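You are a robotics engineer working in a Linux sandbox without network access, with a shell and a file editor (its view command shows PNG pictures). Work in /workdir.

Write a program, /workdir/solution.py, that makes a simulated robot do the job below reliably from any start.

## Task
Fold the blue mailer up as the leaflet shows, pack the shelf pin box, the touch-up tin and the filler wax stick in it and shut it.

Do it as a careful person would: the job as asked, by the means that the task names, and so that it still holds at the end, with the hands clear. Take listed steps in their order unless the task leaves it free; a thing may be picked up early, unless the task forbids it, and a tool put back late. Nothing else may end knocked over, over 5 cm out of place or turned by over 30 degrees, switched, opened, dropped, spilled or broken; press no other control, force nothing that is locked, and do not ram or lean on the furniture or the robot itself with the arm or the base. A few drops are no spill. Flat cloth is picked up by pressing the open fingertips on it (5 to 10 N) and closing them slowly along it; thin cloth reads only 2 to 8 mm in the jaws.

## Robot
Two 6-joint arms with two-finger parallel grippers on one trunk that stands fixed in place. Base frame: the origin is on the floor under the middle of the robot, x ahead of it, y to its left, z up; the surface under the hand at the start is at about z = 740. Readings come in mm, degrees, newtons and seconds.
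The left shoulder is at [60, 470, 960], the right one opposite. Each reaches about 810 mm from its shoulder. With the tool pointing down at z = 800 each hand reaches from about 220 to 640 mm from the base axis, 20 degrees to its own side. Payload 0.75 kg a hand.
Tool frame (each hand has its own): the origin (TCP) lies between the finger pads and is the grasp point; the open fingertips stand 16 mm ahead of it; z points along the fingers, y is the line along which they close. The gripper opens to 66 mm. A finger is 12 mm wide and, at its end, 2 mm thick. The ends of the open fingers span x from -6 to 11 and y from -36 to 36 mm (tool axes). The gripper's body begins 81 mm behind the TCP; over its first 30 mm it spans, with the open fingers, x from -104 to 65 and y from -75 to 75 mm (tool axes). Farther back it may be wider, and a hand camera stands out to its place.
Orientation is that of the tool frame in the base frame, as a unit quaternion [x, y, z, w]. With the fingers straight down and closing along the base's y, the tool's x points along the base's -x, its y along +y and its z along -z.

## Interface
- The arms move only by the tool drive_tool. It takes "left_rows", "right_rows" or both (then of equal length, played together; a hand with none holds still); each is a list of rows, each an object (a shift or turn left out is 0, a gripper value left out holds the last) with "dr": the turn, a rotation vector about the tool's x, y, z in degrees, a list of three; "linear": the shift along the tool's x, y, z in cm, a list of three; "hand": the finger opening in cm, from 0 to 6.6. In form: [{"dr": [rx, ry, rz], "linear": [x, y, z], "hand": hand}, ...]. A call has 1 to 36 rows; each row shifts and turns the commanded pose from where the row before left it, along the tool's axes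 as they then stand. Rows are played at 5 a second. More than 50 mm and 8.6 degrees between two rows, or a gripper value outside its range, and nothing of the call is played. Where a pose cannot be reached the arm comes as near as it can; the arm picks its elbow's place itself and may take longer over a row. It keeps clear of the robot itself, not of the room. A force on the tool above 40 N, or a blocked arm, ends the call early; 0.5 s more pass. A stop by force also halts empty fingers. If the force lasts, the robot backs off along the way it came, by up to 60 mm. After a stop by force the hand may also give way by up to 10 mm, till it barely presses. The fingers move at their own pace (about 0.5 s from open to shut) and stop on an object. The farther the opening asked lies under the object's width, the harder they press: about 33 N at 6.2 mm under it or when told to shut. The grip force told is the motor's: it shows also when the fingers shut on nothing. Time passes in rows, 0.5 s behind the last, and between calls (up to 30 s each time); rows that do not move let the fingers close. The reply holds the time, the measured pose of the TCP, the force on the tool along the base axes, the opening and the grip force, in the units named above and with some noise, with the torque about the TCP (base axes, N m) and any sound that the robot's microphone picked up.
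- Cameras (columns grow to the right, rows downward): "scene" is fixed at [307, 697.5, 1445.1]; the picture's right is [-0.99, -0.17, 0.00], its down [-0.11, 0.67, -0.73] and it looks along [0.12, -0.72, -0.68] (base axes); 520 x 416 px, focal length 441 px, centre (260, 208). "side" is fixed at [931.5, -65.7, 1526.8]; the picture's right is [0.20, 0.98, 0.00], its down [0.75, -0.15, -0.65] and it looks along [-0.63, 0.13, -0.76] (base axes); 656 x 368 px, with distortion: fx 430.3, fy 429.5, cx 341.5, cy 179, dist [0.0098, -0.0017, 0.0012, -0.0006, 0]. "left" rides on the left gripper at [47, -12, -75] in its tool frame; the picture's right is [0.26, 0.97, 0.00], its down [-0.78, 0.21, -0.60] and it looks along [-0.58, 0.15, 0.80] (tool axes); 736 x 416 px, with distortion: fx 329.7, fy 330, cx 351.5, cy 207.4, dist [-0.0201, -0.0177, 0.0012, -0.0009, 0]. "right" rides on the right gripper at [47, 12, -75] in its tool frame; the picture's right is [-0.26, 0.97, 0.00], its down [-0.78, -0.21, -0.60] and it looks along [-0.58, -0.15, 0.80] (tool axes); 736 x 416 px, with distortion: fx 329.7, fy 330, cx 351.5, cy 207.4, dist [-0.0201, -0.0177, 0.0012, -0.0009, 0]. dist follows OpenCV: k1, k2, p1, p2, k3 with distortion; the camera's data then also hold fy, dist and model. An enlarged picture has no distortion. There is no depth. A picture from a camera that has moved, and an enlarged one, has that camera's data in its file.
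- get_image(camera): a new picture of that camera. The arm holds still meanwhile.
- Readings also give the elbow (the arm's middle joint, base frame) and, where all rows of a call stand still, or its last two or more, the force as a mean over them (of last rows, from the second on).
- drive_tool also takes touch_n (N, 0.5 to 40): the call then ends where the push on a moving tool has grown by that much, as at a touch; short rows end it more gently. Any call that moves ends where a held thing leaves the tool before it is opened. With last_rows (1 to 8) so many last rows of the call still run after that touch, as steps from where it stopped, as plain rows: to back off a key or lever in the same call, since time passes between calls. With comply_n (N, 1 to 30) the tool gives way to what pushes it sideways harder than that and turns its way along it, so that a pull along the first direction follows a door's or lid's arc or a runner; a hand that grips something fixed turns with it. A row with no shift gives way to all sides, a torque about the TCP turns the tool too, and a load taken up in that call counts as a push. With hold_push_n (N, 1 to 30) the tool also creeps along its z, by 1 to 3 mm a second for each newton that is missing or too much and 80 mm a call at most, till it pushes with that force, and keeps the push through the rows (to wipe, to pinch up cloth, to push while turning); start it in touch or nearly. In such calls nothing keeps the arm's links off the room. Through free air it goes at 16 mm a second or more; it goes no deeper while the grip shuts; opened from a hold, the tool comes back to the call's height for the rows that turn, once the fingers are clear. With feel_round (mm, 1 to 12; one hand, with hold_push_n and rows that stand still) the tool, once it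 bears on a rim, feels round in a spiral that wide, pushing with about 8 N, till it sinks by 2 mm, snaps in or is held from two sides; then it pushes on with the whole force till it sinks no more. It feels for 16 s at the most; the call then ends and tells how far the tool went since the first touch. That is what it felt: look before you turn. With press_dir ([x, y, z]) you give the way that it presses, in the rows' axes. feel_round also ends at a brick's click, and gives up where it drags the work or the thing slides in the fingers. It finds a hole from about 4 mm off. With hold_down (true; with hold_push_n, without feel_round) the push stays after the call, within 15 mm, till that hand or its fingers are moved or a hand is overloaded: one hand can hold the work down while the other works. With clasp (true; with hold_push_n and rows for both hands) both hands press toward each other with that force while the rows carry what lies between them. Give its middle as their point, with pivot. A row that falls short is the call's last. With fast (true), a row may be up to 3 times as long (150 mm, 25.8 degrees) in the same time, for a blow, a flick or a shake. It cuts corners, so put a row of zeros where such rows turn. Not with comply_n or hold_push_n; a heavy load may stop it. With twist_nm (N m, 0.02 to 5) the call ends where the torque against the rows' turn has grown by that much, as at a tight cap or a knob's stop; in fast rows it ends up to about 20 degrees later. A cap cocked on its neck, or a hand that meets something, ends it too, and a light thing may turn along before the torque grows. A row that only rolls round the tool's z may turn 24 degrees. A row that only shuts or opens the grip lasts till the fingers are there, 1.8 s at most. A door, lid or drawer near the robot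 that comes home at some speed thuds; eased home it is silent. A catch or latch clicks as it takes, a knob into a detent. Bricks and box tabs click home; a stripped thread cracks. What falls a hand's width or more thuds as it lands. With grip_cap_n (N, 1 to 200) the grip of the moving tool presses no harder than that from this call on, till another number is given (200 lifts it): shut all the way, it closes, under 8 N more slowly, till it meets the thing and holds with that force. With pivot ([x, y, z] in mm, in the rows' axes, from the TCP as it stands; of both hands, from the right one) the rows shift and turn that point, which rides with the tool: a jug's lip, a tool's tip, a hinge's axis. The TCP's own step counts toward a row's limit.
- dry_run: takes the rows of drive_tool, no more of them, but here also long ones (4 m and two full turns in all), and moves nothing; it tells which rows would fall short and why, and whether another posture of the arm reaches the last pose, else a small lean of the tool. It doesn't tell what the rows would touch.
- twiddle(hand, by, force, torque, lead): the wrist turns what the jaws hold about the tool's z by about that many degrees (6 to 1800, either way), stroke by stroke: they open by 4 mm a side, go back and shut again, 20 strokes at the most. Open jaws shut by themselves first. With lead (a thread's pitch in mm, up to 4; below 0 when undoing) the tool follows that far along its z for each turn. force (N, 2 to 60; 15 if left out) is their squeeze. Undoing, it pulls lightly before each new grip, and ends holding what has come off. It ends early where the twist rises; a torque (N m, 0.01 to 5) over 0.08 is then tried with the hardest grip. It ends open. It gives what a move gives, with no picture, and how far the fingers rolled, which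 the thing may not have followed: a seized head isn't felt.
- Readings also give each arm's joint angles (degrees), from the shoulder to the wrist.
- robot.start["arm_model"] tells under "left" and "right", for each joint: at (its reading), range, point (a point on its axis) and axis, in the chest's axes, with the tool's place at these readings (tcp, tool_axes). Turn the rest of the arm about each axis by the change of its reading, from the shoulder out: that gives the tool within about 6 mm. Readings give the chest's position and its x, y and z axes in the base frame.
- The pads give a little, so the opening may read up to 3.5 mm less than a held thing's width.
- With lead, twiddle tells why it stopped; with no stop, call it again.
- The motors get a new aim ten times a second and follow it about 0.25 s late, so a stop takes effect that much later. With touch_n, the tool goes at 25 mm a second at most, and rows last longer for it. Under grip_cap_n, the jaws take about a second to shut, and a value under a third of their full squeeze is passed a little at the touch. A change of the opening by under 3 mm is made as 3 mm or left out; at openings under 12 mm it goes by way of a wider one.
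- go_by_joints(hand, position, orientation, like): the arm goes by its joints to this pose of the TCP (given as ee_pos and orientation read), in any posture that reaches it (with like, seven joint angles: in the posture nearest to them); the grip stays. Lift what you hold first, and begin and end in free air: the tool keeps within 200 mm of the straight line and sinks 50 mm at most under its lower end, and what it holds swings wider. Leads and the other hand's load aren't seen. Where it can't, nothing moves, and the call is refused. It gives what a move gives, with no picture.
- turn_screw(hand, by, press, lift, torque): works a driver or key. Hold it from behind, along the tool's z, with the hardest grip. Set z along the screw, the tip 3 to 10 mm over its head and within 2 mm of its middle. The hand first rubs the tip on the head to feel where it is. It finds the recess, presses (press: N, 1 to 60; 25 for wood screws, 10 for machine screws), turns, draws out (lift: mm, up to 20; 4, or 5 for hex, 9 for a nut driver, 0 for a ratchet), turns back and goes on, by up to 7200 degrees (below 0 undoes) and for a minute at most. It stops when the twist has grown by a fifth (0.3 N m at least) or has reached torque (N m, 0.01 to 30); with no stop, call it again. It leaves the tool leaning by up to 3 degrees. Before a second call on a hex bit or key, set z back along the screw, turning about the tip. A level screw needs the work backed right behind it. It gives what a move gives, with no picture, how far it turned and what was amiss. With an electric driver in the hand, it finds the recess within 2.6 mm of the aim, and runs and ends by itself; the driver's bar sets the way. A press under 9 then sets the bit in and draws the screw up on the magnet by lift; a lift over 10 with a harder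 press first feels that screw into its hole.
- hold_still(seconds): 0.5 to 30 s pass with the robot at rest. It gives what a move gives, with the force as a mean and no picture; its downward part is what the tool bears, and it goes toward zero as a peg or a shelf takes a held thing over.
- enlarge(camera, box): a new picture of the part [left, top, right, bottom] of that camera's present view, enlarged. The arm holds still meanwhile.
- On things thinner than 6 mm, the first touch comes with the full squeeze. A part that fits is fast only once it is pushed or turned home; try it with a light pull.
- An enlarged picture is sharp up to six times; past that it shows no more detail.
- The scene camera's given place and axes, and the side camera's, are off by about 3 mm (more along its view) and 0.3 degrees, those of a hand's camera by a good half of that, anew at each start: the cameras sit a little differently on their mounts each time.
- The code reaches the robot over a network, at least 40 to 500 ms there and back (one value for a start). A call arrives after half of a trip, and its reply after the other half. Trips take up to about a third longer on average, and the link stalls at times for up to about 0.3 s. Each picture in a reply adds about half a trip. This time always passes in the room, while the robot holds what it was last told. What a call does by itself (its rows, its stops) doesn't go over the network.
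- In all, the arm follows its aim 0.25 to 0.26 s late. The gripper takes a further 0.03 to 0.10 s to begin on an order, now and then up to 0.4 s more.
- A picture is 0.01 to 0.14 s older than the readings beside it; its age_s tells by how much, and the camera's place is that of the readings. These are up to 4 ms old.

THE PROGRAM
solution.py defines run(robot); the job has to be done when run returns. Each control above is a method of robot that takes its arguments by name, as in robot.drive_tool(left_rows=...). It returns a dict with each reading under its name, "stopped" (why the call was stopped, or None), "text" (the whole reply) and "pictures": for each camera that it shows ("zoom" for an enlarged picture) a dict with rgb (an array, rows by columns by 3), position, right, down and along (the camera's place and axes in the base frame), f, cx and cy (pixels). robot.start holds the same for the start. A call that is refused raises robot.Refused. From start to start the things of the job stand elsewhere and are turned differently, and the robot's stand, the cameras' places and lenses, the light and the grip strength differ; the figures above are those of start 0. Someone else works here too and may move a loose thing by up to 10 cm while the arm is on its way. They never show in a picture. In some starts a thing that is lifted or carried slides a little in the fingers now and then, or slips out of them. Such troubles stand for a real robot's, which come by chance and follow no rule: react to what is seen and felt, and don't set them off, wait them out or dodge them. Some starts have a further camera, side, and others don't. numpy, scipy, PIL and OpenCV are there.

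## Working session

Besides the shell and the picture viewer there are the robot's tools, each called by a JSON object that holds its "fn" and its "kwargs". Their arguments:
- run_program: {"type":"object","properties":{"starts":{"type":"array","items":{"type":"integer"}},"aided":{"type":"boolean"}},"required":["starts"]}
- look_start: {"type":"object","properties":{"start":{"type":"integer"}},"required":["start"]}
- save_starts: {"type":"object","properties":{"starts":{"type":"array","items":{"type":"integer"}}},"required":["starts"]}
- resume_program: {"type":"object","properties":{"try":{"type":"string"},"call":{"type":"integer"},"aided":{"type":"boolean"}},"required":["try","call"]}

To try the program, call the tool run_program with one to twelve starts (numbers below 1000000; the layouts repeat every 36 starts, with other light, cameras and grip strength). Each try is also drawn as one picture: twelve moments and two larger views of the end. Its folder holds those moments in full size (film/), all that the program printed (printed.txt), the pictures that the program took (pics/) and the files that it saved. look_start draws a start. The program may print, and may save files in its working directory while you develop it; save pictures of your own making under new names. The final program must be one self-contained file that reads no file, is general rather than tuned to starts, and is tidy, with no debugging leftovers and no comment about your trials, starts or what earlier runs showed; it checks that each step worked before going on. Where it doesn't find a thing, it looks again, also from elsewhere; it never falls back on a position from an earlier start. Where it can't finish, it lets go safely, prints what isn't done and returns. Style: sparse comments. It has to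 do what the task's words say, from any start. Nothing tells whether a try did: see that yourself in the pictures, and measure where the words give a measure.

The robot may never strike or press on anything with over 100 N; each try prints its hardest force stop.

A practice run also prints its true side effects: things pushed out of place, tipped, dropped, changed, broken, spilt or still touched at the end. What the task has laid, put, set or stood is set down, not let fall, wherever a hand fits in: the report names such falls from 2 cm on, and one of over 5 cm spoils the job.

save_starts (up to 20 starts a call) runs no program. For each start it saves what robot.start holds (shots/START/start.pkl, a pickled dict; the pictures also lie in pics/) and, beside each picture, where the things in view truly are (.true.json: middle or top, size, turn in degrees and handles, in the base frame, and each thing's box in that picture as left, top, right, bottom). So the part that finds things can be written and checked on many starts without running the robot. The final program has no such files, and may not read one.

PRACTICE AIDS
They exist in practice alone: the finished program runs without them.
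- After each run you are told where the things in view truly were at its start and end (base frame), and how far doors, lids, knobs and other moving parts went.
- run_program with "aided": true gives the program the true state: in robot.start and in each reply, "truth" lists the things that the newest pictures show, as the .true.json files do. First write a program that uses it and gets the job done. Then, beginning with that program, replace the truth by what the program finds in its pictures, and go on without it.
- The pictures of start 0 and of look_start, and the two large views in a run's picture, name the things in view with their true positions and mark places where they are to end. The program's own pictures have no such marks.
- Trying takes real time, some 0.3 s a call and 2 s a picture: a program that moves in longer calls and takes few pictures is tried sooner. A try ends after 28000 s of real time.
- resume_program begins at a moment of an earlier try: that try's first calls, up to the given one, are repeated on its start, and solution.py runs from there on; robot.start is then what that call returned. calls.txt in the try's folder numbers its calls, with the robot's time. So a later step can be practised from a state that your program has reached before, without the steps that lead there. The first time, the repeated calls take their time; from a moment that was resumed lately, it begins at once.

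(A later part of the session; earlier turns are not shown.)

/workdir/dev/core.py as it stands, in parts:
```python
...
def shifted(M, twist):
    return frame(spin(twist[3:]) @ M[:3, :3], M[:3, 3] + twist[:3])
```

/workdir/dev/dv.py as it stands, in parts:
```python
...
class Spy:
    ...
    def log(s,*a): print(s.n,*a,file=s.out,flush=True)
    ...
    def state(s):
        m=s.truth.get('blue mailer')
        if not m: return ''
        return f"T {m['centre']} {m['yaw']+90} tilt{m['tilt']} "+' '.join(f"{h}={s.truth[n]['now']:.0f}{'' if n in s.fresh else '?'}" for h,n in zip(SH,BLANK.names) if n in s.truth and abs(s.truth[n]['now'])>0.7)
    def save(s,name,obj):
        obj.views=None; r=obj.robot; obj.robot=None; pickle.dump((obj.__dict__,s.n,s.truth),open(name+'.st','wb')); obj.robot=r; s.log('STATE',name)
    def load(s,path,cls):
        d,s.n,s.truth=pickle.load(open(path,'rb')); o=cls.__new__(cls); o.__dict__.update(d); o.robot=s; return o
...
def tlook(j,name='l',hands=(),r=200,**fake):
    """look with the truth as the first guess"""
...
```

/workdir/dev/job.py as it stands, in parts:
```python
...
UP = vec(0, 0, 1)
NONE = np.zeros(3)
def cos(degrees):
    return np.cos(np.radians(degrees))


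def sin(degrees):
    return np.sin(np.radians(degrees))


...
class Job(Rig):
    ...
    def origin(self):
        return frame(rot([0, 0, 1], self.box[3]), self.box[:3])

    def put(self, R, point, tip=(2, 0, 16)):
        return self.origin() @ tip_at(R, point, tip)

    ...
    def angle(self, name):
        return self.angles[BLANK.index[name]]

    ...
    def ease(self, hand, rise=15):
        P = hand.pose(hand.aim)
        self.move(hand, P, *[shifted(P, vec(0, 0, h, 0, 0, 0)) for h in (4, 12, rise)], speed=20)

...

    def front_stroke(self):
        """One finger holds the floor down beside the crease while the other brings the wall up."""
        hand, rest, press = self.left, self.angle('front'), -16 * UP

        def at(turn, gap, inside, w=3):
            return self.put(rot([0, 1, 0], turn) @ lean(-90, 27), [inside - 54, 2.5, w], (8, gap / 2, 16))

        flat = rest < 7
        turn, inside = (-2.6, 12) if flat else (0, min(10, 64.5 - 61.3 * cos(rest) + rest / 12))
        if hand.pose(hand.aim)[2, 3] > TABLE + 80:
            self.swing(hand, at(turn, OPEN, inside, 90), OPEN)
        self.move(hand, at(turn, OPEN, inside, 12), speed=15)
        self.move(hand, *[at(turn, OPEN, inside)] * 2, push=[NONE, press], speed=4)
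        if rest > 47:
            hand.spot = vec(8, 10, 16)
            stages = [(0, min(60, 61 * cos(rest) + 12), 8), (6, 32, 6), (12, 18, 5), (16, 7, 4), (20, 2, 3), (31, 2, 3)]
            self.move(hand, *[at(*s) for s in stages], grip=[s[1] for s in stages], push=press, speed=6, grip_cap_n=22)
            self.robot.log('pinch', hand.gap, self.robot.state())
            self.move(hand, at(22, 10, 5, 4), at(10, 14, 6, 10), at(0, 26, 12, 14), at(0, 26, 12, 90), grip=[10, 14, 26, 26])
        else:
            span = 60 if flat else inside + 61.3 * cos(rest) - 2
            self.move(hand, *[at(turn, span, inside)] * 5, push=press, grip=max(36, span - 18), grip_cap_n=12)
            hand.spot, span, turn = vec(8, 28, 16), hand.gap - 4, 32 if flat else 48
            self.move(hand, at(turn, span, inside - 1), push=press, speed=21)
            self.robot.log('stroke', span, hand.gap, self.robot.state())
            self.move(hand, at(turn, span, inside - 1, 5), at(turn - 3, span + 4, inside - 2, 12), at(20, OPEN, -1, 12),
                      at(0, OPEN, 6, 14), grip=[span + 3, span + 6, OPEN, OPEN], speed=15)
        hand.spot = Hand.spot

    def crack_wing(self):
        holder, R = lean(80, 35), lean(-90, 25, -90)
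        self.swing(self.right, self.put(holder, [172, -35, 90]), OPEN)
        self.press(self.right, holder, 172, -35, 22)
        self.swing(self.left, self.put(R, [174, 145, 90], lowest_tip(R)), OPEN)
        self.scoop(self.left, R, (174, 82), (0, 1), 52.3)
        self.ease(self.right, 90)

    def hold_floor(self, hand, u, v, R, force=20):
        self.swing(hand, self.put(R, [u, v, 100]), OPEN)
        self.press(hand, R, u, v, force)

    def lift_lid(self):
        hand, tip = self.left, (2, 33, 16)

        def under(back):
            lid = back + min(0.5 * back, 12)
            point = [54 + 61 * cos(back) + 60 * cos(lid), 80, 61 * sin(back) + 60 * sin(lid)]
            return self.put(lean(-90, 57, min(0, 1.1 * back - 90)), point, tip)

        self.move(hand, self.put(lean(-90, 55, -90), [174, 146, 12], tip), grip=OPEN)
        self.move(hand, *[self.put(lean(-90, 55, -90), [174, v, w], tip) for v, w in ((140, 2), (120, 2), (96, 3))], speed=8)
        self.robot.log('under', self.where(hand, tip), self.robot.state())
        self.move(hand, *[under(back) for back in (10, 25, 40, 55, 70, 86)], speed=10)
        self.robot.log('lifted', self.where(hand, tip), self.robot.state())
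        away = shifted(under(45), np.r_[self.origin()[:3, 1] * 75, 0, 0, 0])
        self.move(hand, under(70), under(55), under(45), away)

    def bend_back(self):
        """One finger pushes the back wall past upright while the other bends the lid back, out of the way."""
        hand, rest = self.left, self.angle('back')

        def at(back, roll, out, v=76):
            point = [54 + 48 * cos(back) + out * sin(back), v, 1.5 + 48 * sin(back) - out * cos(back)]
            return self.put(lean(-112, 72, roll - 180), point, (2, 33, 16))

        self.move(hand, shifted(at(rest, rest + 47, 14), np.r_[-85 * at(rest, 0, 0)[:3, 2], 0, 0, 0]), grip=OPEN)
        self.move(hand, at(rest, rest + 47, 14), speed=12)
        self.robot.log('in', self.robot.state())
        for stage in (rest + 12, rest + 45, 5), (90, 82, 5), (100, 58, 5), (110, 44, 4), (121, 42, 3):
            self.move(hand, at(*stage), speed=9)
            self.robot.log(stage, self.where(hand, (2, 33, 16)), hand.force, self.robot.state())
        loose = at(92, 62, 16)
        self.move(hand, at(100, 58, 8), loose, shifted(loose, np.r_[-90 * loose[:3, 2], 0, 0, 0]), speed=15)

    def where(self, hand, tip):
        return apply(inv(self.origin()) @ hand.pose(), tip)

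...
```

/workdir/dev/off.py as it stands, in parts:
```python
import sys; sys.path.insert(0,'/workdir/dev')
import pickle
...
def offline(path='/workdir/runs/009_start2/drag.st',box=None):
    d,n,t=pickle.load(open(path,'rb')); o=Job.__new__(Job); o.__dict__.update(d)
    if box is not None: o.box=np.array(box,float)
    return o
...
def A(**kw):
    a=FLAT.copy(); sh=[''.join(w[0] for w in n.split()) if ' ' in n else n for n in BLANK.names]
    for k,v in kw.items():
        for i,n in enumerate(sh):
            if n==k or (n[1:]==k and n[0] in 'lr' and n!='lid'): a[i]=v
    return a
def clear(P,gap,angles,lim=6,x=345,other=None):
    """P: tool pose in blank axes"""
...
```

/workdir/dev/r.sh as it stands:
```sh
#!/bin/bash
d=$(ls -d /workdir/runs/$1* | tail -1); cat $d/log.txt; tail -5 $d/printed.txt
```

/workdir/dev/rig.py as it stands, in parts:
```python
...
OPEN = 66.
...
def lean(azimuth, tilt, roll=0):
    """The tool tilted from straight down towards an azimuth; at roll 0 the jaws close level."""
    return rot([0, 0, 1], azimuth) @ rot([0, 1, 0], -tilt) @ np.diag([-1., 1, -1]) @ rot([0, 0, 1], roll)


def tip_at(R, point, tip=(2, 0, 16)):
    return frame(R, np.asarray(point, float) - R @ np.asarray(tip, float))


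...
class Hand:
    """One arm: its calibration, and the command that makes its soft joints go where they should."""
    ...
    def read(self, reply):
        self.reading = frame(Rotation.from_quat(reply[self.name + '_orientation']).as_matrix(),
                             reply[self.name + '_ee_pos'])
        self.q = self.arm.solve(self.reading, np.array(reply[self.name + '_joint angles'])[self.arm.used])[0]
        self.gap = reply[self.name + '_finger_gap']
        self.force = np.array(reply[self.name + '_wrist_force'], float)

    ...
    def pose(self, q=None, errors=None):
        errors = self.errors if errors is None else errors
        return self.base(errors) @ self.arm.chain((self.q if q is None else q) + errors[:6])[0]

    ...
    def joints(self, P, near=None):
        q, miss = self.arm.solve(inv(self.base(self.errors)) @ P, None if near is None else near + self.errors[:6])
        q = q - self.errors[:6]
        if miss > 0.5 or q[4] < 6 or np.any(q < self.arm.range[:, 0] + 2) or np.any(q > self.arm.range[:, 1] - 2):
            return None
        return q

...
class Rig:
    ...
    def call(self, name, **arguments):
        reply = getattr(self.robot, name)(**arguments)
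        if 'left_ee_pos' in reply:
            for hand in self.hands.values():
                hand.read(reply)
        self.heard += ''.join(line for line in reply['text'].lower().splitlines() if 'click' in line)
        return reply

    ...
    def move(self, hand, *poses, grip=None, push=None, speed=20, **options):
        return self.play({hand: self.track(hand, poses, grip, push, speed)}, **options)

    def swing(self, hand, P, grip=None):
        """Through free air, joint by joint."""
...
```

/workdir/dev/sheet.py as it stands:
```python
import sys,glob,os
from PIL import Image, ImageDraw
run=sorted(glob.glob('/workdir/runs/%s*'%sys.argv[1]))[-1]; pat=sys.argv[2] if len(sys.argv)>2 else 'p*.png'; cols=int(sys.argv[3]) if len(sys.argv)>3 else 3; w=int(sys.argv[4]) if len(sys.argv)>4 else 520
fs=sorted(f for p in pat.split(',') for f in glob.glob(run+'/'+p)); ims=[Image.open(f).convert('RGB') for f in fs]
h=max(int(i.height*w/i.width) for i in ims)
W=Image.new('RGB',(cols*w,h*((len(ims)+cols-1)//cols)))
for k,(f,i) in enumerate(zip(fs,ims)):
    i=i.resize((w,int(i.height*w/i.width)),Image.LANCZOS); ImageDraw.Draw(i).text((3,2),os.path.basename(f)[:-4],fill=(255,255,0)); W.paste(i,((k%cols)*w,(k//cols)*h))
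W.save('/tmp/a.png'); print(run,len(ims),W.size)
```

```bash
cd /workdir
python3 - <<'E'
s=open('dev/job.py').read()
a=s.index("    def front_stroke(self"); b=s.index("    def crack_wing(self")
s=s[:a]+'''    def crack_front(self):
        """One finger holds the floor down beside the crease while the other lifts the wall by its notch."""
        hand, press = self.left, -16 * UP

        def at(turn, gap, inside, w=3):
            return self.put(rot([0, 1, 0], turn) @ lean(-90, 27), [inside - 54, 2.5, w], (8, gap / 2, 16))

        self.swing(hand, at(-2.6, OPEN, 12, 90), OPEN)
        self.move(hand, at(-2.6, OPEN, 12, 12), speed=15)
        self.move(hand, *[at(-2.6, OPEN, 12)] * 2, push=[NONE, press], speed=4)
        self.move(hand, *[at(-2.6, 61, 12)] * 5, push=press, grip=42, grip_cap_n=12)
        hand.spot, span = vec(8, 28, 16), hand.gap - 3
        self.move(hand, at(40, span, 10), push=press, speed=21)
        hand.spot = Hand.spot
        self.move(hand, at(40, span, 10, 5), at(37, span + 4, 8, 12), at(20, OPEN, -1, 14), at(0, OPEN, 0, 30),
                  grip=[span + 3, span + 6, OPEN, OPEN], speed=15)

    def creep_to(self, hand, pose, push, goal, reached):
        """Goes on till the angle that the fingertip has reached is the goal, and waits for the crease to set."""
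        aim = goal
        for _ in range(3):
            self.robot.log('creep', round(reached()), hand.force, self.robot.state())
            if reached() > goal - 2:
                break
            aim += min(goal - reached(), 8)
            self.move(hand, pose(aim), push=push(goal), speed=5)
        self.call('hold_still', seconds=15)
        self.robot.log('held', round(reached()), hand.force, self.robot.state())

    def push_front(self, goal):
        hand, rest, R, axes = self.left, self.angle('front'), lean(-90, 30), self.origin()[:3, :3]

        def gap(angle):
            return np.interp(angle, [60, 120], [OPEN, 32])

        def at(angle, clear=0):
            r, drop = np.interp(angle, [80, 105], [61.3, 47]), np.interp(angle, [80, 105], [13, 0])
            point = [-54 - r * cos(angle) - 1.5 * sin(angle) - clear, 30, max(2, r * sin(angle) + 1.5 - 1.5 * cos(angle) - drop)]
            return self.put(R, point, (8, -gap(angle) / 2, 16))

        def push(angle):
            return axes @ vec(np.interp(angle, [30, 70, 150], [8, 4, 3]), 0, np.interp(angle, [30, 90, 150], [2, 0, -5]))

        def reached():
            u, _, w = self.where(hand, (8, -hand.gap / 2, 16))
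            return np.degrees(np.arctan2(w - 1.5, -54 - u)) + 2

        self.move(hand, shifted(at(rest, 7), vec(0, 0, 25, 0, 0, 0)), at(rest, 7), grip=gap(rest), speed=12)
        arc = np.r_[np.arange(rest, goal - 5, 10), goal]
        self.move(hand, *map(at, arc), push=[push(a) for a in arc], grip=gap(arc), speed=8, grip_cap_n=200)
        self.creep_to(hand, at, push, goal, reached)
        arc = [130, 110, 90, 75]
        self.move(hand, *map(at, arc), shifted(at(75), vec(0, 0, 50, 0, 0, 0)), grip=gap(arc + [75]), speed=15)

'''+s[b:]
a=s.index("    def bend_back(self"); b=s.index("    def where(self")
s=s[:a]+'''    def back_pose(self, back, out=4, lid=45):
        azimuth, tilt = np.interp(back, [110, 150], [-112, -125]), np.interp(back, [110, 150], [72, 58])
        point = [54 + 47 * cos(back) + out * sin(back), 74, 1.5 + 47 * sin(back) - out * cos(back)]
        return self.put(lean(azimuth, tilt, lid + 22 - 180), point, (2, 33, 16))

    def bend_back(self, goal):
        """One finger folds the back wall over while the other keeps the lid back, out of the way."""
        hand, rest, at, axes = self.left, self.angle('back'), self.back_pose, self.origin()[:3, :3]
        lid = rest + self.angle('lid')

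        def push(back):
            return axes @ vec(-sin(back), 0, cos(back)) * np.interp(back, [50, 120], [2, 7])

        def reached():
            u, _, w = self.where(hand, (2, 33, 16))
            return np.degrees(np.arctan2(w - 1.5, u - 54)) + 4

        start = at(rest, 14, lid + 22)
        self.move(hand, shifted(start, np.r_[-85 * start[:3, 2], 0, 0, 0]), grip=OPEN)
        self.move(hand, start, speed=12)
        self.robot.log('in', self.robot.state())
        for back in np.r_[np.arange(rest + 10, goal - 10, 20), goal]:
            self.move(hand, at(back, 4, min(45, lid + back - rest)), push=push(back), speed=8)
            self.robot.log(back, round(reached()), hand.force, self.robot.state())
        self.creep_to(hand, at, push, goal, reached)
        loose = at(88, 14, 50)
        self.move(hand, at(130), at(110), at(95, 8), loose, shifted(loose, np.r_[-90 * loose[:3, 2], 0, 0, 0]), speed=15)

'''+s[b:]
s=s.replace("for back in (10, 25, 40, 55, 70, 86)","for back in (10, 25, 40, 55, 70, 84)").replace("under(70), under(55), under(45), away","under(70), under(50), under(33), away").replace("away = shifted(under(45)","away = shifted(under(33)")
s=s.replace("        self.move(hand, under(70), under(50)","        self.call('hold_still', seconds=10)\n        self.move(hand, under(70), under(50)")
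open('dev/job.py','w').write(s)
E
cat > /tmp/t.py <<'E'
import sys; sys.path.insert(0,'/workdir/dev')
from off import *
j=offline(box=vec(345,5,740,0)); L,Rr=j.left,j.right; O=inv(j.origin())
Hp=tip_at(lean(180,0),[-22,-10,3]); print('holder',Rr.joints(j.origin()@Hp))
for th,ear,out,lid,lw in ((45,0,14,67,20),(55,0,4,45,10),(75,0,4,45,5),(95,0,4,45,0),(115,0,4,45,0),(135,0,4,45,0),(150,-40,4,45,0),(155,-58,4,45,0)):
    P=O@j.back_pose(th,out,lid); q=L.joints(j.origin()@P); a=A(front=90,back=th,lid=45-th,lw=lw,be=ear,fe=-25)
    print(th,None if q is None else q.round(),'|',clear(P,66,a,5,other=(Hp,66)),'| H',clear(Hp,66,a,5).replace('f+/floor','').replace('f-/floor',''))
E
python3 /tmp/t.py
```

```text
holder [  60.    49.4   70.6    2.6   58.7 -119.1]
45 [ 24.  58.  75.  80.  76. -39.] | f+/back 5; f+/left back ear 3; f-/left wing 5; rail/left wing -5 | H f+/table 3;  0; f+/front 1; f-/table 3;  0; f-/front 1
55 [ 25.  57.  75.  80.  76. -17.] | f+/back -4; f+/left back ear -8; f-/lid -1; f-/left wing -7; rail/left wing -7 | H f+/table 3;  0; f+/front 1; f-/table 3;  0; f-/front 1
75 [ 26.  54.  80.  81.  75. -18.] | f+/back -3; f+/left back ear -5; f-/lid -4; f-/left wing -8; rail/left wing -6 | H f+/table 3;  0; f+/front 1; f-/table 3;  0; f-/front 1
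95 [ 26.  51.  85.  82.  74. -21.] | f+/back -3; f+/left back ear -3; f-/lid -6; f-/tuck 3; f-/left wing -9; rail/left wing -4 | H f+/table 3;  0; f+/front 1; f-/table 3;  0; f-/front 1
115 [ 28.  50.  88.  81.  73. -22.] | f+/back -2; f+/lid 4; f+/left back ear -1; f+/left wing 4; f-/lid -7; f-/tuck -2; f-/left wing -8; rail/left wing -4 | H f+/table 3;  0; f+/front 1; f-/table 3;  0; f-/front 1
135 [ 30.  49.  86.  72.  72. -18.] | f+/back -1; f+/lid 3; f+/left back ear 2; f+/left wing -1; f-/lid -4; f-/tuck -6; f-/other f- 19; f-/other cam 15; rail/tuck -4; rail/left wing -6; cam/left wing 3 | H f+/table 3;  0; f+/front 1; f-/table 3;  0; f-/front 1
150 [ 32.  49.  83.  65.  71. -15.] | f+/back 0; f+/lid 2; f+/left back ear -9; f+/left wing -6; f-/lid 0; f-/tuck -1; f-/other f- 7; f-/other cam 14; rail/tuck -7; rail/left wing -5; cam/left wing 4 | H f+/table 3;  0; f+/front 1; f-/table 3;  0; f-/front 1
155 [ 33.  49.  84.  65.  71. -16.] | f+/back 1; f+/lid 2; f+/left back ear -9; f+/left wing -6; f-/lid 1; f-/tuck -0; f-/other f- 6; f-/other rail 18; f-/other cam 14; rail/tuck -7; rail/left wing -5; cam/left wing 4 | H f+/table 3;  0; f+/front 1; f-/table 3;  0; f-/front 1
```

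```bash
cd /workdir; python3 - <<'E'
s=open('dev/job.py').read()
a=s.index("    def back_pose(self"); b=s.index("    def where(self")
s=s[:a]+'''    def lid_grip(self, back, lid, depth=0):
        """The left hand on the lid from the side; lid is its angle to the table."""
        along, face = vec(cos(lid), 0, sin(lid)), vec(-sin(lid), 0, cos(lid))
        z = vec(0, -cos(25), 0) - sin(25) * along
        point = vec(54 + 60.8 * cos(back), 62, 1.5 + 60.8 * sin(back)) + 42 * along + depth * z
        return self.put(np.c_[np.cross(-face, z), -face, z], point)

    def fold_back(self, goal):
        """Holds the lid and drives the back wall over with it, leaving the lid bent back out of the way."""
        hand, rest, at, axes = self.left, self.angle('back'), self.lid_grip, self.origin()[:3, :3]
        lid = rest + self.angle('lid')

        def reached():
            w = self.where(hand, (2, 0, 16))[2] - 1.5 - 42 * sin(80)
            return 180 - np.degrees(np.arcsin(np.clip(w / 60.8, 0, 1)))

        self.move(hand, at(rest, lid, -95), grip=OPEN)
        self.move(hand, at(rest, lid), speed=12)
        self.move(hand, *[at(rest, lid)] * 4, grip=0, grip_cap_n=200)
        self.robot.log('in', hand.gap, self.robot.state())
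        for back, lid in (70, 40), (90, 30), (105, 15), (118, 10), (128, 45):
            self.move(hand, at(back, lid), push=axes @ vec(-sin(back), 0, cos(back)) * np.interp(back, [50, 110], [2, 6]), speed=8)
            self.robot.log(back, lid, hand.gap, hand.force, self.robot.state())
        self.move(hand, at(130, 50), push=axes @ vec(-2, 0, -6), speed=8)
        self.ease(self.right, 30)
        self.move(self.right, shifted(self.right.pose(self.right.aim), vec(-20, -90, 110, 0, 0, 0)))
        self.robot.log('free', hand.gap, hand.force, self.robot.state())
        self.move(hand, at(140, 70), at(goal, 80), push=-7 * UP, speed=6)
        self.creep_to(hand, lambda back: at(back, 80), lambda back: -7 * UP, goal, reached)
        self.move(hand, at(135, 75), at(120, 65), at(105, 50), speed=10)
        self.move(hand, at(95, 40), at(95, 40, -95), grip=OPEN, speed=12)

'''+s[b:]
s=s.replace("        self.call('hold_still', seconds=10)\n        self.move(hand, under(70), under(50)","        self.move(hand, under(70), under(50)")
open('dev/job.py','w').write(s)
E
cat > /tmp/t.py <<'E'
import sys; sys.path.insert(0,'/workdir/dev')
from off import *
j=offline(box=vec(345,5,740,0)); L,Rr=j.left,j.right; O=inv(j.origin())
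Hp=tip_at(lean(180,0),[-22,-10,3])
for th,lid,ear,g,d in ((40,40,0,66,-95),(40,40,0,66,0),(30,30,0,66,0),(90,30,0,3,0),(118,10,0,3,0),(130,50,0,3,0),(152,80,-45,3,0),(95,40,-25,66,0)):
    P=O@j.lid_grip(th,lid,d); q=L.joints(j.origin()@P); a=A(front=90,back=th,lid=lid-th,lw=20*(g>3),be=ear,fe=-25)
    print(th,None if q is None else q.round(),'|',clear(P,g,a,5,other=(Hp,66)),'| H',clear(Hp,66,a,5).replace('f+/floor','').replace('f-/floor','')[30:])
E
python3 /tmp/t.py
cat > solution.py <<'E'
import sys; sys.path.insert(0,'/workdir/dev')
from dv import *
from job import *
def run(robot):
    spy=Spy(robot); j=spy.load('/workdir/runs/024_start2/one.st',Job)
    L,Rr=j.left,j.right; L.spot=Hand.spot
    j.hold_floor(Rr,62,-50,lean(90,35))
    j.push_front(150); tlook(j,'front',[L],front=90)
    j.ease(Rr,90)
    spy.save('front',j)
    j.crack_wing(); tlook(j,'wing',left_wing=24)
    j.hold_floor(Rr,-22,-10,lean(180,0))
    spy.save('wing',j)
    j.lift_lid(); tlook(j,'lid',[L],back=42)
    spy.save('lid',j)
    j.fold_back(152); tlook(j,'back',[L])
    spy.save('back',j)
E
python3 dev/fake.py
```

```text
40 [ 13.  59.  65.  75.  87. -71.] |  | H /table 3;  0; f-/front 1
40 [ 23.  62.  65.  80.  78. -72.] |  | H /table 3;  0; f-/front 1
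30 None | f+/table 5; rail/table -0 | H /table 3;  0; f-/front 1
90 [ 24.  56.  76.  84.  80. -69.] | f+/lid -1; f+/left wing 1; f-/lid -1; f-/left wing 1 | H /table 3;  0; f-/front 1
118 [ 25.  62.  76.  89.  87. -57.] | f+/lid -1; f+/left wing 1; f-/lid -1; f-/left wing 1; rail/table -8 | H /table 3;  0; f-/front 1
130 [ 28.  45.  97.  88.  68. -96.] | f+/lid -1; f+/left wing 1; f-/lid -1; f-/left wing 1 | H /table 3;  0; f-/front 1; cam/lid 4
152 [  34.   36.  114.  104.   55. -137.] | f+/lid -1; f+/left wing 1; f+/other f- 9; f+/other rail 17; f-/lid -1; f-/left wing 1; f-/other f- 9; f-/other rail 9 | H /lid 2; f-/table 3;  0; f-/front 1; f-/lid 2; cam/lid -15
95 [ 25.  51.  83.  84.  75. -79.] |  | H /table 3;  0; f-/front 1
right [  23.  -12.   66.    3.   27. -119.] [ 60.  53. 111.  60.  72. -52.] step 4.7
left [  14.   24.   56.   26.   20. -134.] [ 59.  65. 113.  99.  89.  19.] step 11.0
```

```bash
cd /workdir; python3 - <<'E'
s=open('dev/job.py').read()
s=s.replace("(70, 40), (90, 30), (105, 15), (118, 10), (128, 45)","(70, 40), (90, 30), (105, 22), (118, 22), (128, 45)")
s=s.replace("        self.move(hand, under(70), under(50)","        self.call('hold_still', seconds=6)\n        self.move(hand, under(70), under(50)")
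open('dev/job.py','w').write(s)
E
python3 dev/fake.py
```

```text
right [  23.  -12.   66.    3.   27. -119.] [ 60.  53. 111.  60.  72. -52.] step 4.7
left [  14.   24.   56.   26.   20. -134.] [ 59.  64. 113.  99.  89.  19.] step 11.0
```

{"fn": "resume_program", "kwargs": {"try": "024_start2", "call": 69, "aided": true}}

```text
start 2: the program ran to its end; ended at 303 s after 56 calls; force stops 0; side effects: none; picture: runs/028_start2/film.png
truly, at the start (base frame, mm): blue mailer middle [355.0, 51.0, 741.0], turned -98.0 degrees; shelf pin box middle [428.0, 408.0, 749.0], turned -58.0 degrees; blue mailer inside top [359.0, 51.0, 743.0], turned -98.0 degrees; touch-up tin middle [602.0, 251.0, 749.0], turned -122.0 degrees; filler wax stick middle [445.0, -258.0, 748.0], turned -22.0 degrees; blue mailer right outer wall middle [338.0, -71.0, 741.0], turned to -0.0 degrees (shut 90.0, open 0.0); blue mailer right wall top middle [333.0, -105.0, 741.0], turned to 0.0 degrees (shut 90.0, open 0.0); blue mailer right back ear middle [421.0, -73.0, 741.0], turned to 0.0 degrees (shut 90.0, open 0.0); blue mailer right front ear middle [257.0, -50.0, 741.0], turned to -0.0 degrees (shut 90.0, open 0.0); blue mailer right inner wall middle [328.0, -138.0, 741.0], turned to 0.0 degrees (shut 90.0, open 0.0); blue mailer left inner wall middle [381.0, 241.0, 741.0], turned to 0.0 degrees (shut 90.0, open 0.0); blue mailer back wall middle [439.0, 40.0, 741.0], turned to -0.0 degrees (shut 90.0, open 0.0); blue mailer left wall top middle [376.0, 208.0, 741.0], turned to 0.0 degrees (shut 90.0, open 0.0); blue mailer front wall middle [271.0, 63.0, 741.0], turned to 0.0 degrees (shut 90.0, open 0.0); blue mailer right lid wing middle [506.0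, -75.0, 741.0], turned to 0.0 degrees (shut 90.0, open 0.0); blue mailer left outer wall middle [372.0, 174.0, 741.0], turned to -0.0 degrees (shut 90.0, open 0.0)
truly, at the end (base frame, mm): blue mailer middle [337.0, 7.0, 741.0], turned -94.0 degrees; shelf pin box middle [428.0, 408.0, 749.0], turned -58.0 degrees; blue mailer inside top [341.0, 7.0, 743.0], turned -94.0 degrees; touch-up tin middle [602.0, 251.0, 749.0], turned -122.0 degrees; filler wax stick middle [445.0, -258.0, 748.0], turned -22.0 degrees; blue mailer left lid wing middle [431.0, 104.0, 842.0], turned to 14.7 degrees (shut 90.0, open 0.0); blue mailer left back ear middle [413.0, 109.0, 771.0], turned to -44.1 degrees (shut 90.0, open 0.0); blue mailer right front ear middle [268.0, -102.0, 770.0], turned to -15.6 degrees (shut 90.0, open 0.0); blue mailer right lid wing middle [421.0, -103.0, 838.0], turned to 0.5 degrees (shut 90.0, open 0.0); blue mailer right outer wall middle [328.0, -117.0, 742.0], turned to 0.2 degrees (shut 90.0, open 0.0); blue mailer right back ear middle [399.0, -105.0, 771.0], turned to -44.1 degrees (shut 90.0, open 0.0); blue mailer tuck flap middle [486.0, -3.0, 891.0], turned to 0.0 degrees (shut 90.0, open 0.0); blue mailer lid middle [428.0, 1.0, 838.0], turned to -49.1 degrees (shut 90.0, open 0.0); blue mailer front wall middle [282.0, 11.0, 772.0], turned to 87.9 degrees (shut 90.0, open 0.0); blue mailer right wall top middle [326.0, -151.0, 742.0], turned to 0.1 degrees (shut 90.0, open 0.0); blue mailer left wall top middle [347.0, 164.0, 742.0], turned to 0.1 degrees (shut 90.0, open 0.0)
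truly, parts that move: blue mailer right outer wall turns from 90 (shut) to 0 (open) degrees: -0 at the start, -0 to 0.4 on the way, 0.2 at the end; blue mailer right wall top turns from 90 (shut) to 0 (open) degrees: 0 at the start, 0 to 0.2 on the way, 0.1 at the end; blue mailer right back ear turns from 90 (shut) to 0 (open) degrees: 0 at the start, -44.1 to 0.8 on the way, -44.1 at the end; blue mailer right front ear turns from 90 (shut) to 0 (open) degrees: -0 at the start, -32.3 to -0 on the way, -15.6 at the end; blue mailer right inner wall turns from 90 (shut) to 0 (open) degrees: 0 at the start, 0 to 0.1 on the way, 0.1 at the end; blue mailer left inner wall turns from 90 (shut) to 0 (open) degrees: 0 at the start, -0.2 to 0 on the way, -0.2 at the end; blue mailer back wall turns from 90 (shut) to 0 (open) degrees: -0 at the start, -0.1 to 162.2 on the way, 99.2 at the end; blue mailer left wall top turns from 90 (shut) to 0 (open) degrees: 0 at the start, -0.2 to 0.1 on the way, 0.1 at the end
```

```bash
cd /workdir; dev/r.sh 028 | cut -c1-170; python3 dev/sheet.py 028 'p*side.png' 2 600
```

```text
74 creep 145 [-9.6  8.3 13.1] T [345.0, 5.0, 741.0] -3.0 tilt0 front=142 lfe=-12 rfe=-12 rbe=1
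75 creep 149 [-10.3   9.   14.8] T [345.0, 5.0, 741.0] -3.0 tilt0 front=146 lfe=-23 rfe=-23 rbe=1
76 held 151 [-5.5  2.  10.6] T [345.0, 5.0, 741.0] -3.0 tilt0 front=148 lfe=-32 rfe=-32 rbe=1
80 LOOK front [345.8   7.6 740.   -3.3] 0.91 T [345.0, 5.0, 741.0] -3.0 tilt0 front=88 lfe=-16 rfe=-16 rbe=1
81 STATE front
89 scoop [172.5 118.9  36.2] T [345.0, 5.0, 742.0] -3.0 tilt0 front=88? lfe=-16? lw=46 rfe=-16? rbe=1
93 LOOK wing [346.2   7.7 740.   -3.4] 0.92 T [345.0, 5.0, 742.0] -3.0 tilt0 front=88? lfe=-16? lw=20 rfe=-16? rbe=1
96 STATE wing
98 under [174.5  98.3   3.4] T [345.0, 5.0, 741.0] -3.0 tilt0 front=88 lfe=-16 lw=26 rfe=-16 rbe=1?
99 lifted [ 58.1  85.2 118. ] T [345.0, 5.0, 741.0] -3.0 tilt0 front=88 back=84 lid=8 lfe=-16 lw=21 rfe=-16 rbe=1
104 LOOK lid [345.8   7.6 740.   -3.5] 0.89 T [345.0, 5.0, 741.0] -3.0 tilt0 front=88 back=44 lid=1 lfe=-16 lw=21 rfe=-16 rbe=1
104 STATE lid
107 in 1.8 T [345.0, 5.0, 741.0] -3.0 tilt0 front=88 back=45 lfe=-16 lw=7 rfe=-16 rbe=1
108 70 40 2.2 [14.7 -6.8 -8.8] T [345.0, 5.0, 741.0] -3.0 tilt0 front=88 back=68 lid=-24 lfe=-16 lw=6 rfe=-16 rbe=1
109 90 30 2.2 [ 7.9 -1.2  1.5] T [345.0, 5.0, 741.0] -3.0 tilt0 front=88 back=89 lid=-55 lfe=-16 lw=6 rfe=-16 rbe=1
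110 105 22 2.0 [ 7.2 -2.6  1.3] T [345.0, 5.0, 741.0] -3.0 tilt0 front=88 back=106 lid=-81 lfe=-16 lw=7 rfe=-16 rbe=1
111 118 22 2.0 [14.5 -5.2 -3.9] T [345.0, 5.0, 741.0] -3.0 tilt0 front=88 back=120 lid=-96 lfe=-16 lw=7 rfe=-16 rbe=1
112 128 45 2.0 [11.5 -3.8 -4.8] T [345.0, 5.0, 741.0] -3.0 tilt0 front=88 back=132 lid=-86 lfe=-16? lw=7 rfe=-16
115 free 1.8 [ 6.5 -1.8 -0.7] T [343.0, 6.0, 741.0] -4.0 tilt0 front=88 back=134 lid=-84 lfe=-16 lw=8 rfe=-16
116 creep 142 [ 7.1 -0.3  7.1] T [343.0, 6.0, 741.0] -3.0 tilt0 front=88 back=142 lid=-61 lfe=-16 lbe=-10 lw=8 rfe=-16
117 creep 146 [ 1.6  4.  21.5] T [343.0, 6.0, 741.0] -3.0 tilt0 front=88 back=145 lid=-65 lfe=-16 lbe=-15 lw=8 rfe=-16
118 creep 148 [ 0.6  7.1 24.5] T [343.0, 5.0, 741.0] -3.0 tilt0 front=88 back=147 lid=-67 lfe=-16 lbe=-22 lw=8 rfe=-16
120 held 163 [ 0.   4.2 18. ] T [343.0, 5.0, 741.0] -3.0 tilt0 front=88 back=162 lid=-82 lfe=-16 lbe=-78 lw=8 rfe=-16
125 LOOK back [337.9   9.3 740.   -3.8] 0.76 T [337.0, 7.0, 741.0] -4.0 tilt0 front=88 back=99? lid=-49 lfe=-16? lbe=-44 lw=15 rfe=-16 rbe=-44
125 STATE back
/workdir/runs/028_start2 4 (1200, 682)
```

View /tmp/a.png

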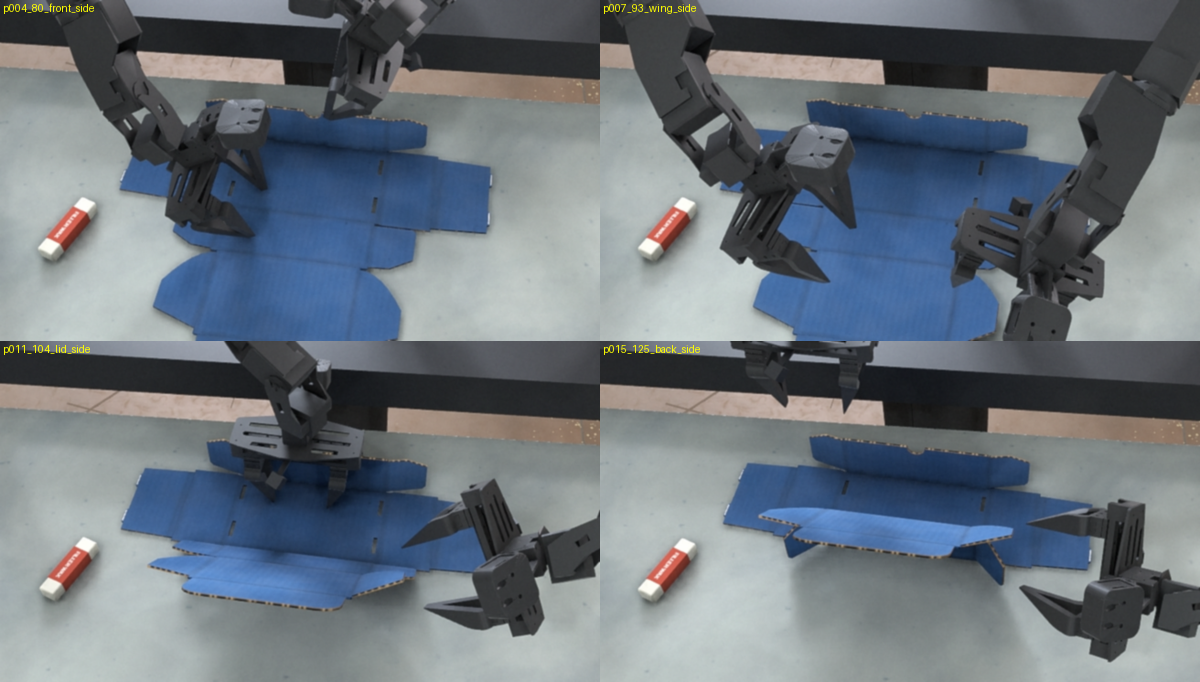

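```bash
cd /workdir
cp dev/job.py /tmp/job_028.py
```

```text
(no output)
```

```bash
cd /workdir; python3 - <<'E'
s=open('dev/job.py').read()
a=s.index("    def creep_to(self"); b=s.index("    def push_front(self")
s=s[:a]+'''    def set_crease(self, hand, pose, push, goal, reached):
        """Leans on a fold till it has reached the goal, and holds it there so that the crease sets."""
        aim, held = goal, 0
        for _ in range(12):
            self.call('hold_still', seconds=4)
            angle = reached()
            self.robot.log('crease', round(angle), aim, hand.force, self.robot.state())
            held += angle > goal - 4
            if held == 3:
                break
            if abs(angle - goal) > 2:
                aim += np.clip(goal - angle, -4, 2.5)
                self.move(hand, pose(aim), push=push, speed=5)

'''+s[b:]
s=s.replace("self.creep_to(hand, at, push, goal, reached)","self.set_crease(hand, at, push(goal), goal, reached)")
s=s.replace("self.creep_to(hand, lambda back: at(back, 80), lambda back: -7 * UP, goal, reached)","self.set_crease(hand, lambda back: at(back, 80), -7 * UP, goal, reached)")
s=s.replace("""        for back, lid in (70, 40), (90, 30), (105, 22), (118, 22), (128, 45):
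            self.move(hand, at(back, lid), push=axes @ vec(-sin(back), 0, cos(back)) * np.interp(back, [50, 110], [2, 6]), speed=8)
            self.robot.log(back, lid, hand.gap, hand.force, self.robot.state())
        self.move(hand, at(130, 50), push=axes @ vec(-2, 0, -6), speed=8)
""","""        stages = [(max(rest, back), lid) for back, lid in ((70, 40), (90, 30), (105, 22), (120, 20))]
        self.move(hand, *[at(*s) for s in stages], push=[axes @ vec(-sin(b), 0, cos(b)) * b / 25 for b, _ in stages], speed=8)
        self.call('hold_still', seconds=10)
        self.robot.log('lid', hand.gap, hand.force, self.robot.state())
        self.move(hand, at(130, 50), push=axes @ vec(-2, 0, -6), speed=8)
""")
s=s.replace("    def hold_floor(self, hand, u, v, R, force=20):\n        self.swing(hand, self.put(R, [u, v, 100]), OPEN)\n        self.press(hand, R, u, v, force)","    def hold_floor(self, hand, u, v, R, force=20, grip=OPEN):\n        self.swing(hand, self.put(R, [u, v, 100]), grip)\n        self.press(hand, R, u, v, force, grip)")
b=s.index("    def where(self")
s=s[:b]+'''    def ear_pose(self, hand, end, angle, clear=0):
        """The shut fingertips against an ear; end is -1 at the front wall and 1 at the back wall."""
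        s, wall = hand.sign, self.angle('back' if end > 0 else 'front')
        r = np.interp(angle, [40, 100], [38, 33]) + clear
        out, side = 22 / np.tan(np.radians(min(wall, 90))) - r * sin(angle) + 4 * cos(angle), r * cos(angle) + 4 * sin(angle)
        azimuth = np.interp(angle, [-40, 90, 160], [135, 90, 68] if end > 0 else [68, 90, 118])
        return self.put(lean(-s * azimuth, 50, -90 * s), [end * (54 + out), s * (90 + side), 22])

    def fold_ear(self, hand, end, goal):
        rest = self.angle('%s %s ear' % (hand.name, 'back' if end > 0 else 'front'))
        axes, s = self.origin()[:3, :3], hand.sign

        def at(angle, clear=0):
            return self.ear_pose(hand, end, angle, clear)

        def push(angle):
            return axes @ vec(-end * cos(angle), -s * sin(angle), 0) * np.interp(angle - rest, [0, 120], [0, 3])

        start = max(rest - 22, -66)
        self.swing(hand, shifted(at(start, 45), vec(0, 0, 30, 0, 0, 0)), 0)
        self.move(hand, at(start, 30), at(start), speed=12)
        arc = np.r_[np.arange(start + 15, goal - 7, 15), goal]
        self.move(hand, *map(at, arc), push=[push(a) for a in arc], speed=10)
        self.robot.log('ear', self.where(hand, (2, 0, 16)), hand.force, self.robot.state())
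        self.call('hold_still', seconds=12)
        self.robot.log('held', self.where(hand, (2, 0, 16)), hand.force, self.robot.state())
        self.move(hand, at(130), at(100), at(75), shifted(at(75), axes @ vec(0, 40 * s, 40) @ np.eye(3, 6)), speed=15)

'''+s[b:]
open('dev/job.py','w').write(s)
E
cat > /tmp/t.py <<'E'
import sys; sys.path.insert(0,'/workdir/dev')
from off import *
j=offline(box=vec(340,5,740,0)); L,Rr=j.left,j.right; O=inv(j.origin()); j.angles=A(front=90,back=90)
Hp=tip_at(lean(180,0),[-20,-35,3]); print(L.joints(j.origin()@tip_at(lean(180,0),[-20,35,3])))
for end in (-1,1):
  for e,cl,ee in ((-66,45,-44),(-66,0,-44),(-45,0,-25),(0,0,0),(45,0,45),(90,0,90),(130,0,130),(160,0,160),(168,0,165)):
    P=O@j.ear_pose(L,end,e,cl); q=L.joints(j.origin()@P); a=A(front=90,back=92,lid=-50,lw=15,lbe=ee if end>0 else -30,lfe=ee if end<0 else 95)
    print(end,e,None if q is None else q.round(),'|',clear(P,0,a,5,340,other=(Hp,36)),'| H',clear(Hp,36,a,3).replace('f+/floor','').replace('f-/floor','')[15:])
E
python3 /tmp/t.py
```

```text
[  58.6   45.3   79.     0.9   56.3 -120.7]
-1 -66 None | f+/bench -14; f-/bench -6; rail/bench -28; body/bench -16; cam/bench -35 | H 
-1 -66 [ 58.  28. 142. 169.  40. -87.] | f+/left front ear -4; f-/left front ear -5; cam/bench -18 | H 
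-1 -45 [ 55.  27. 143. 166.  41. -87.] | f+/left front ear 0; f-/left front ear -2; cam/bench -13 | H 
-1 0 [ 44.  28. 140. 144.  40. -81.] | f+/left front ear -3; f-/left front ear -4 | H 
-1 45 [ 38.  30. 132. 123.  39. -70.] | f+/left front ear -0; f-/left front ear -1 | H 
-1 90 [ 38.  33. 123. 107.  39. -60.] | f+/left front ear 2; f-/left front ear 2 | H 
-1 130 [ 38.  38. 112.  84.  46. -48.] | f+/left front ear 0; f-/left front ear -0; block/left wing -17 | H 
-1 160 [ 39.  41. 104.  73.  53. -44.] | f+/left front ear -0; f-/left front ear -1; rail/other rail 18; block/lid -8; block/left wing -19 | H 
-1 168 [ 39.  41. 105.  73.  52. -44.] | f+/front 3; f+/left front ear -1; f-/front 2; f-/left front ear -2; rail/other rail 18; block/lid -8; block/left wing -19 | H 
1 -66 None |  | H 
1 -66 [ 27.  61.  59.  48.  84. -34.] | f+/left back ear 5; f-/left back ear 3; rail/tuck 4; rail/left wing -1 | H 
1 -45 [ 26.  58.  65.  48.  82. -36.] | rail/left wing 2 | H 
1 0 [ 25.  48.  88.  58.  67. -41.] | f+/left back ear -1; f-/left back ear -2; rail/left wing 2 | H 
1 45 [ 27.  40. 107.  75.  52. -46.] | f+/left back ear 0; f-/left back ear -0 | H 
1 90 [ 34.  36. 116.  98.  40. -52.] | f+/left back ear 2; f-/left back ear 1 | H 
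1 130 [ 40.  35. 118. 120.  32. -58.] | f+/left back ear -0; f-/left back ear -1 | H 
1 160 [ 44.  36. 117. 137.  27. -65.] | f+/back 5; f+/left back ear -1; f-/back -1; f-/lid 2; f-/left back ear -2; f-/left wing 1 | H 
1 168 [ 43.  36. 116. 136.  26. -64.] | f+/back 1; f+/left back ear -2; f-/back -5; f-/lid -0; f-/left back ear -5; f-/left wing -3; rail/left wing 4 | H 
```

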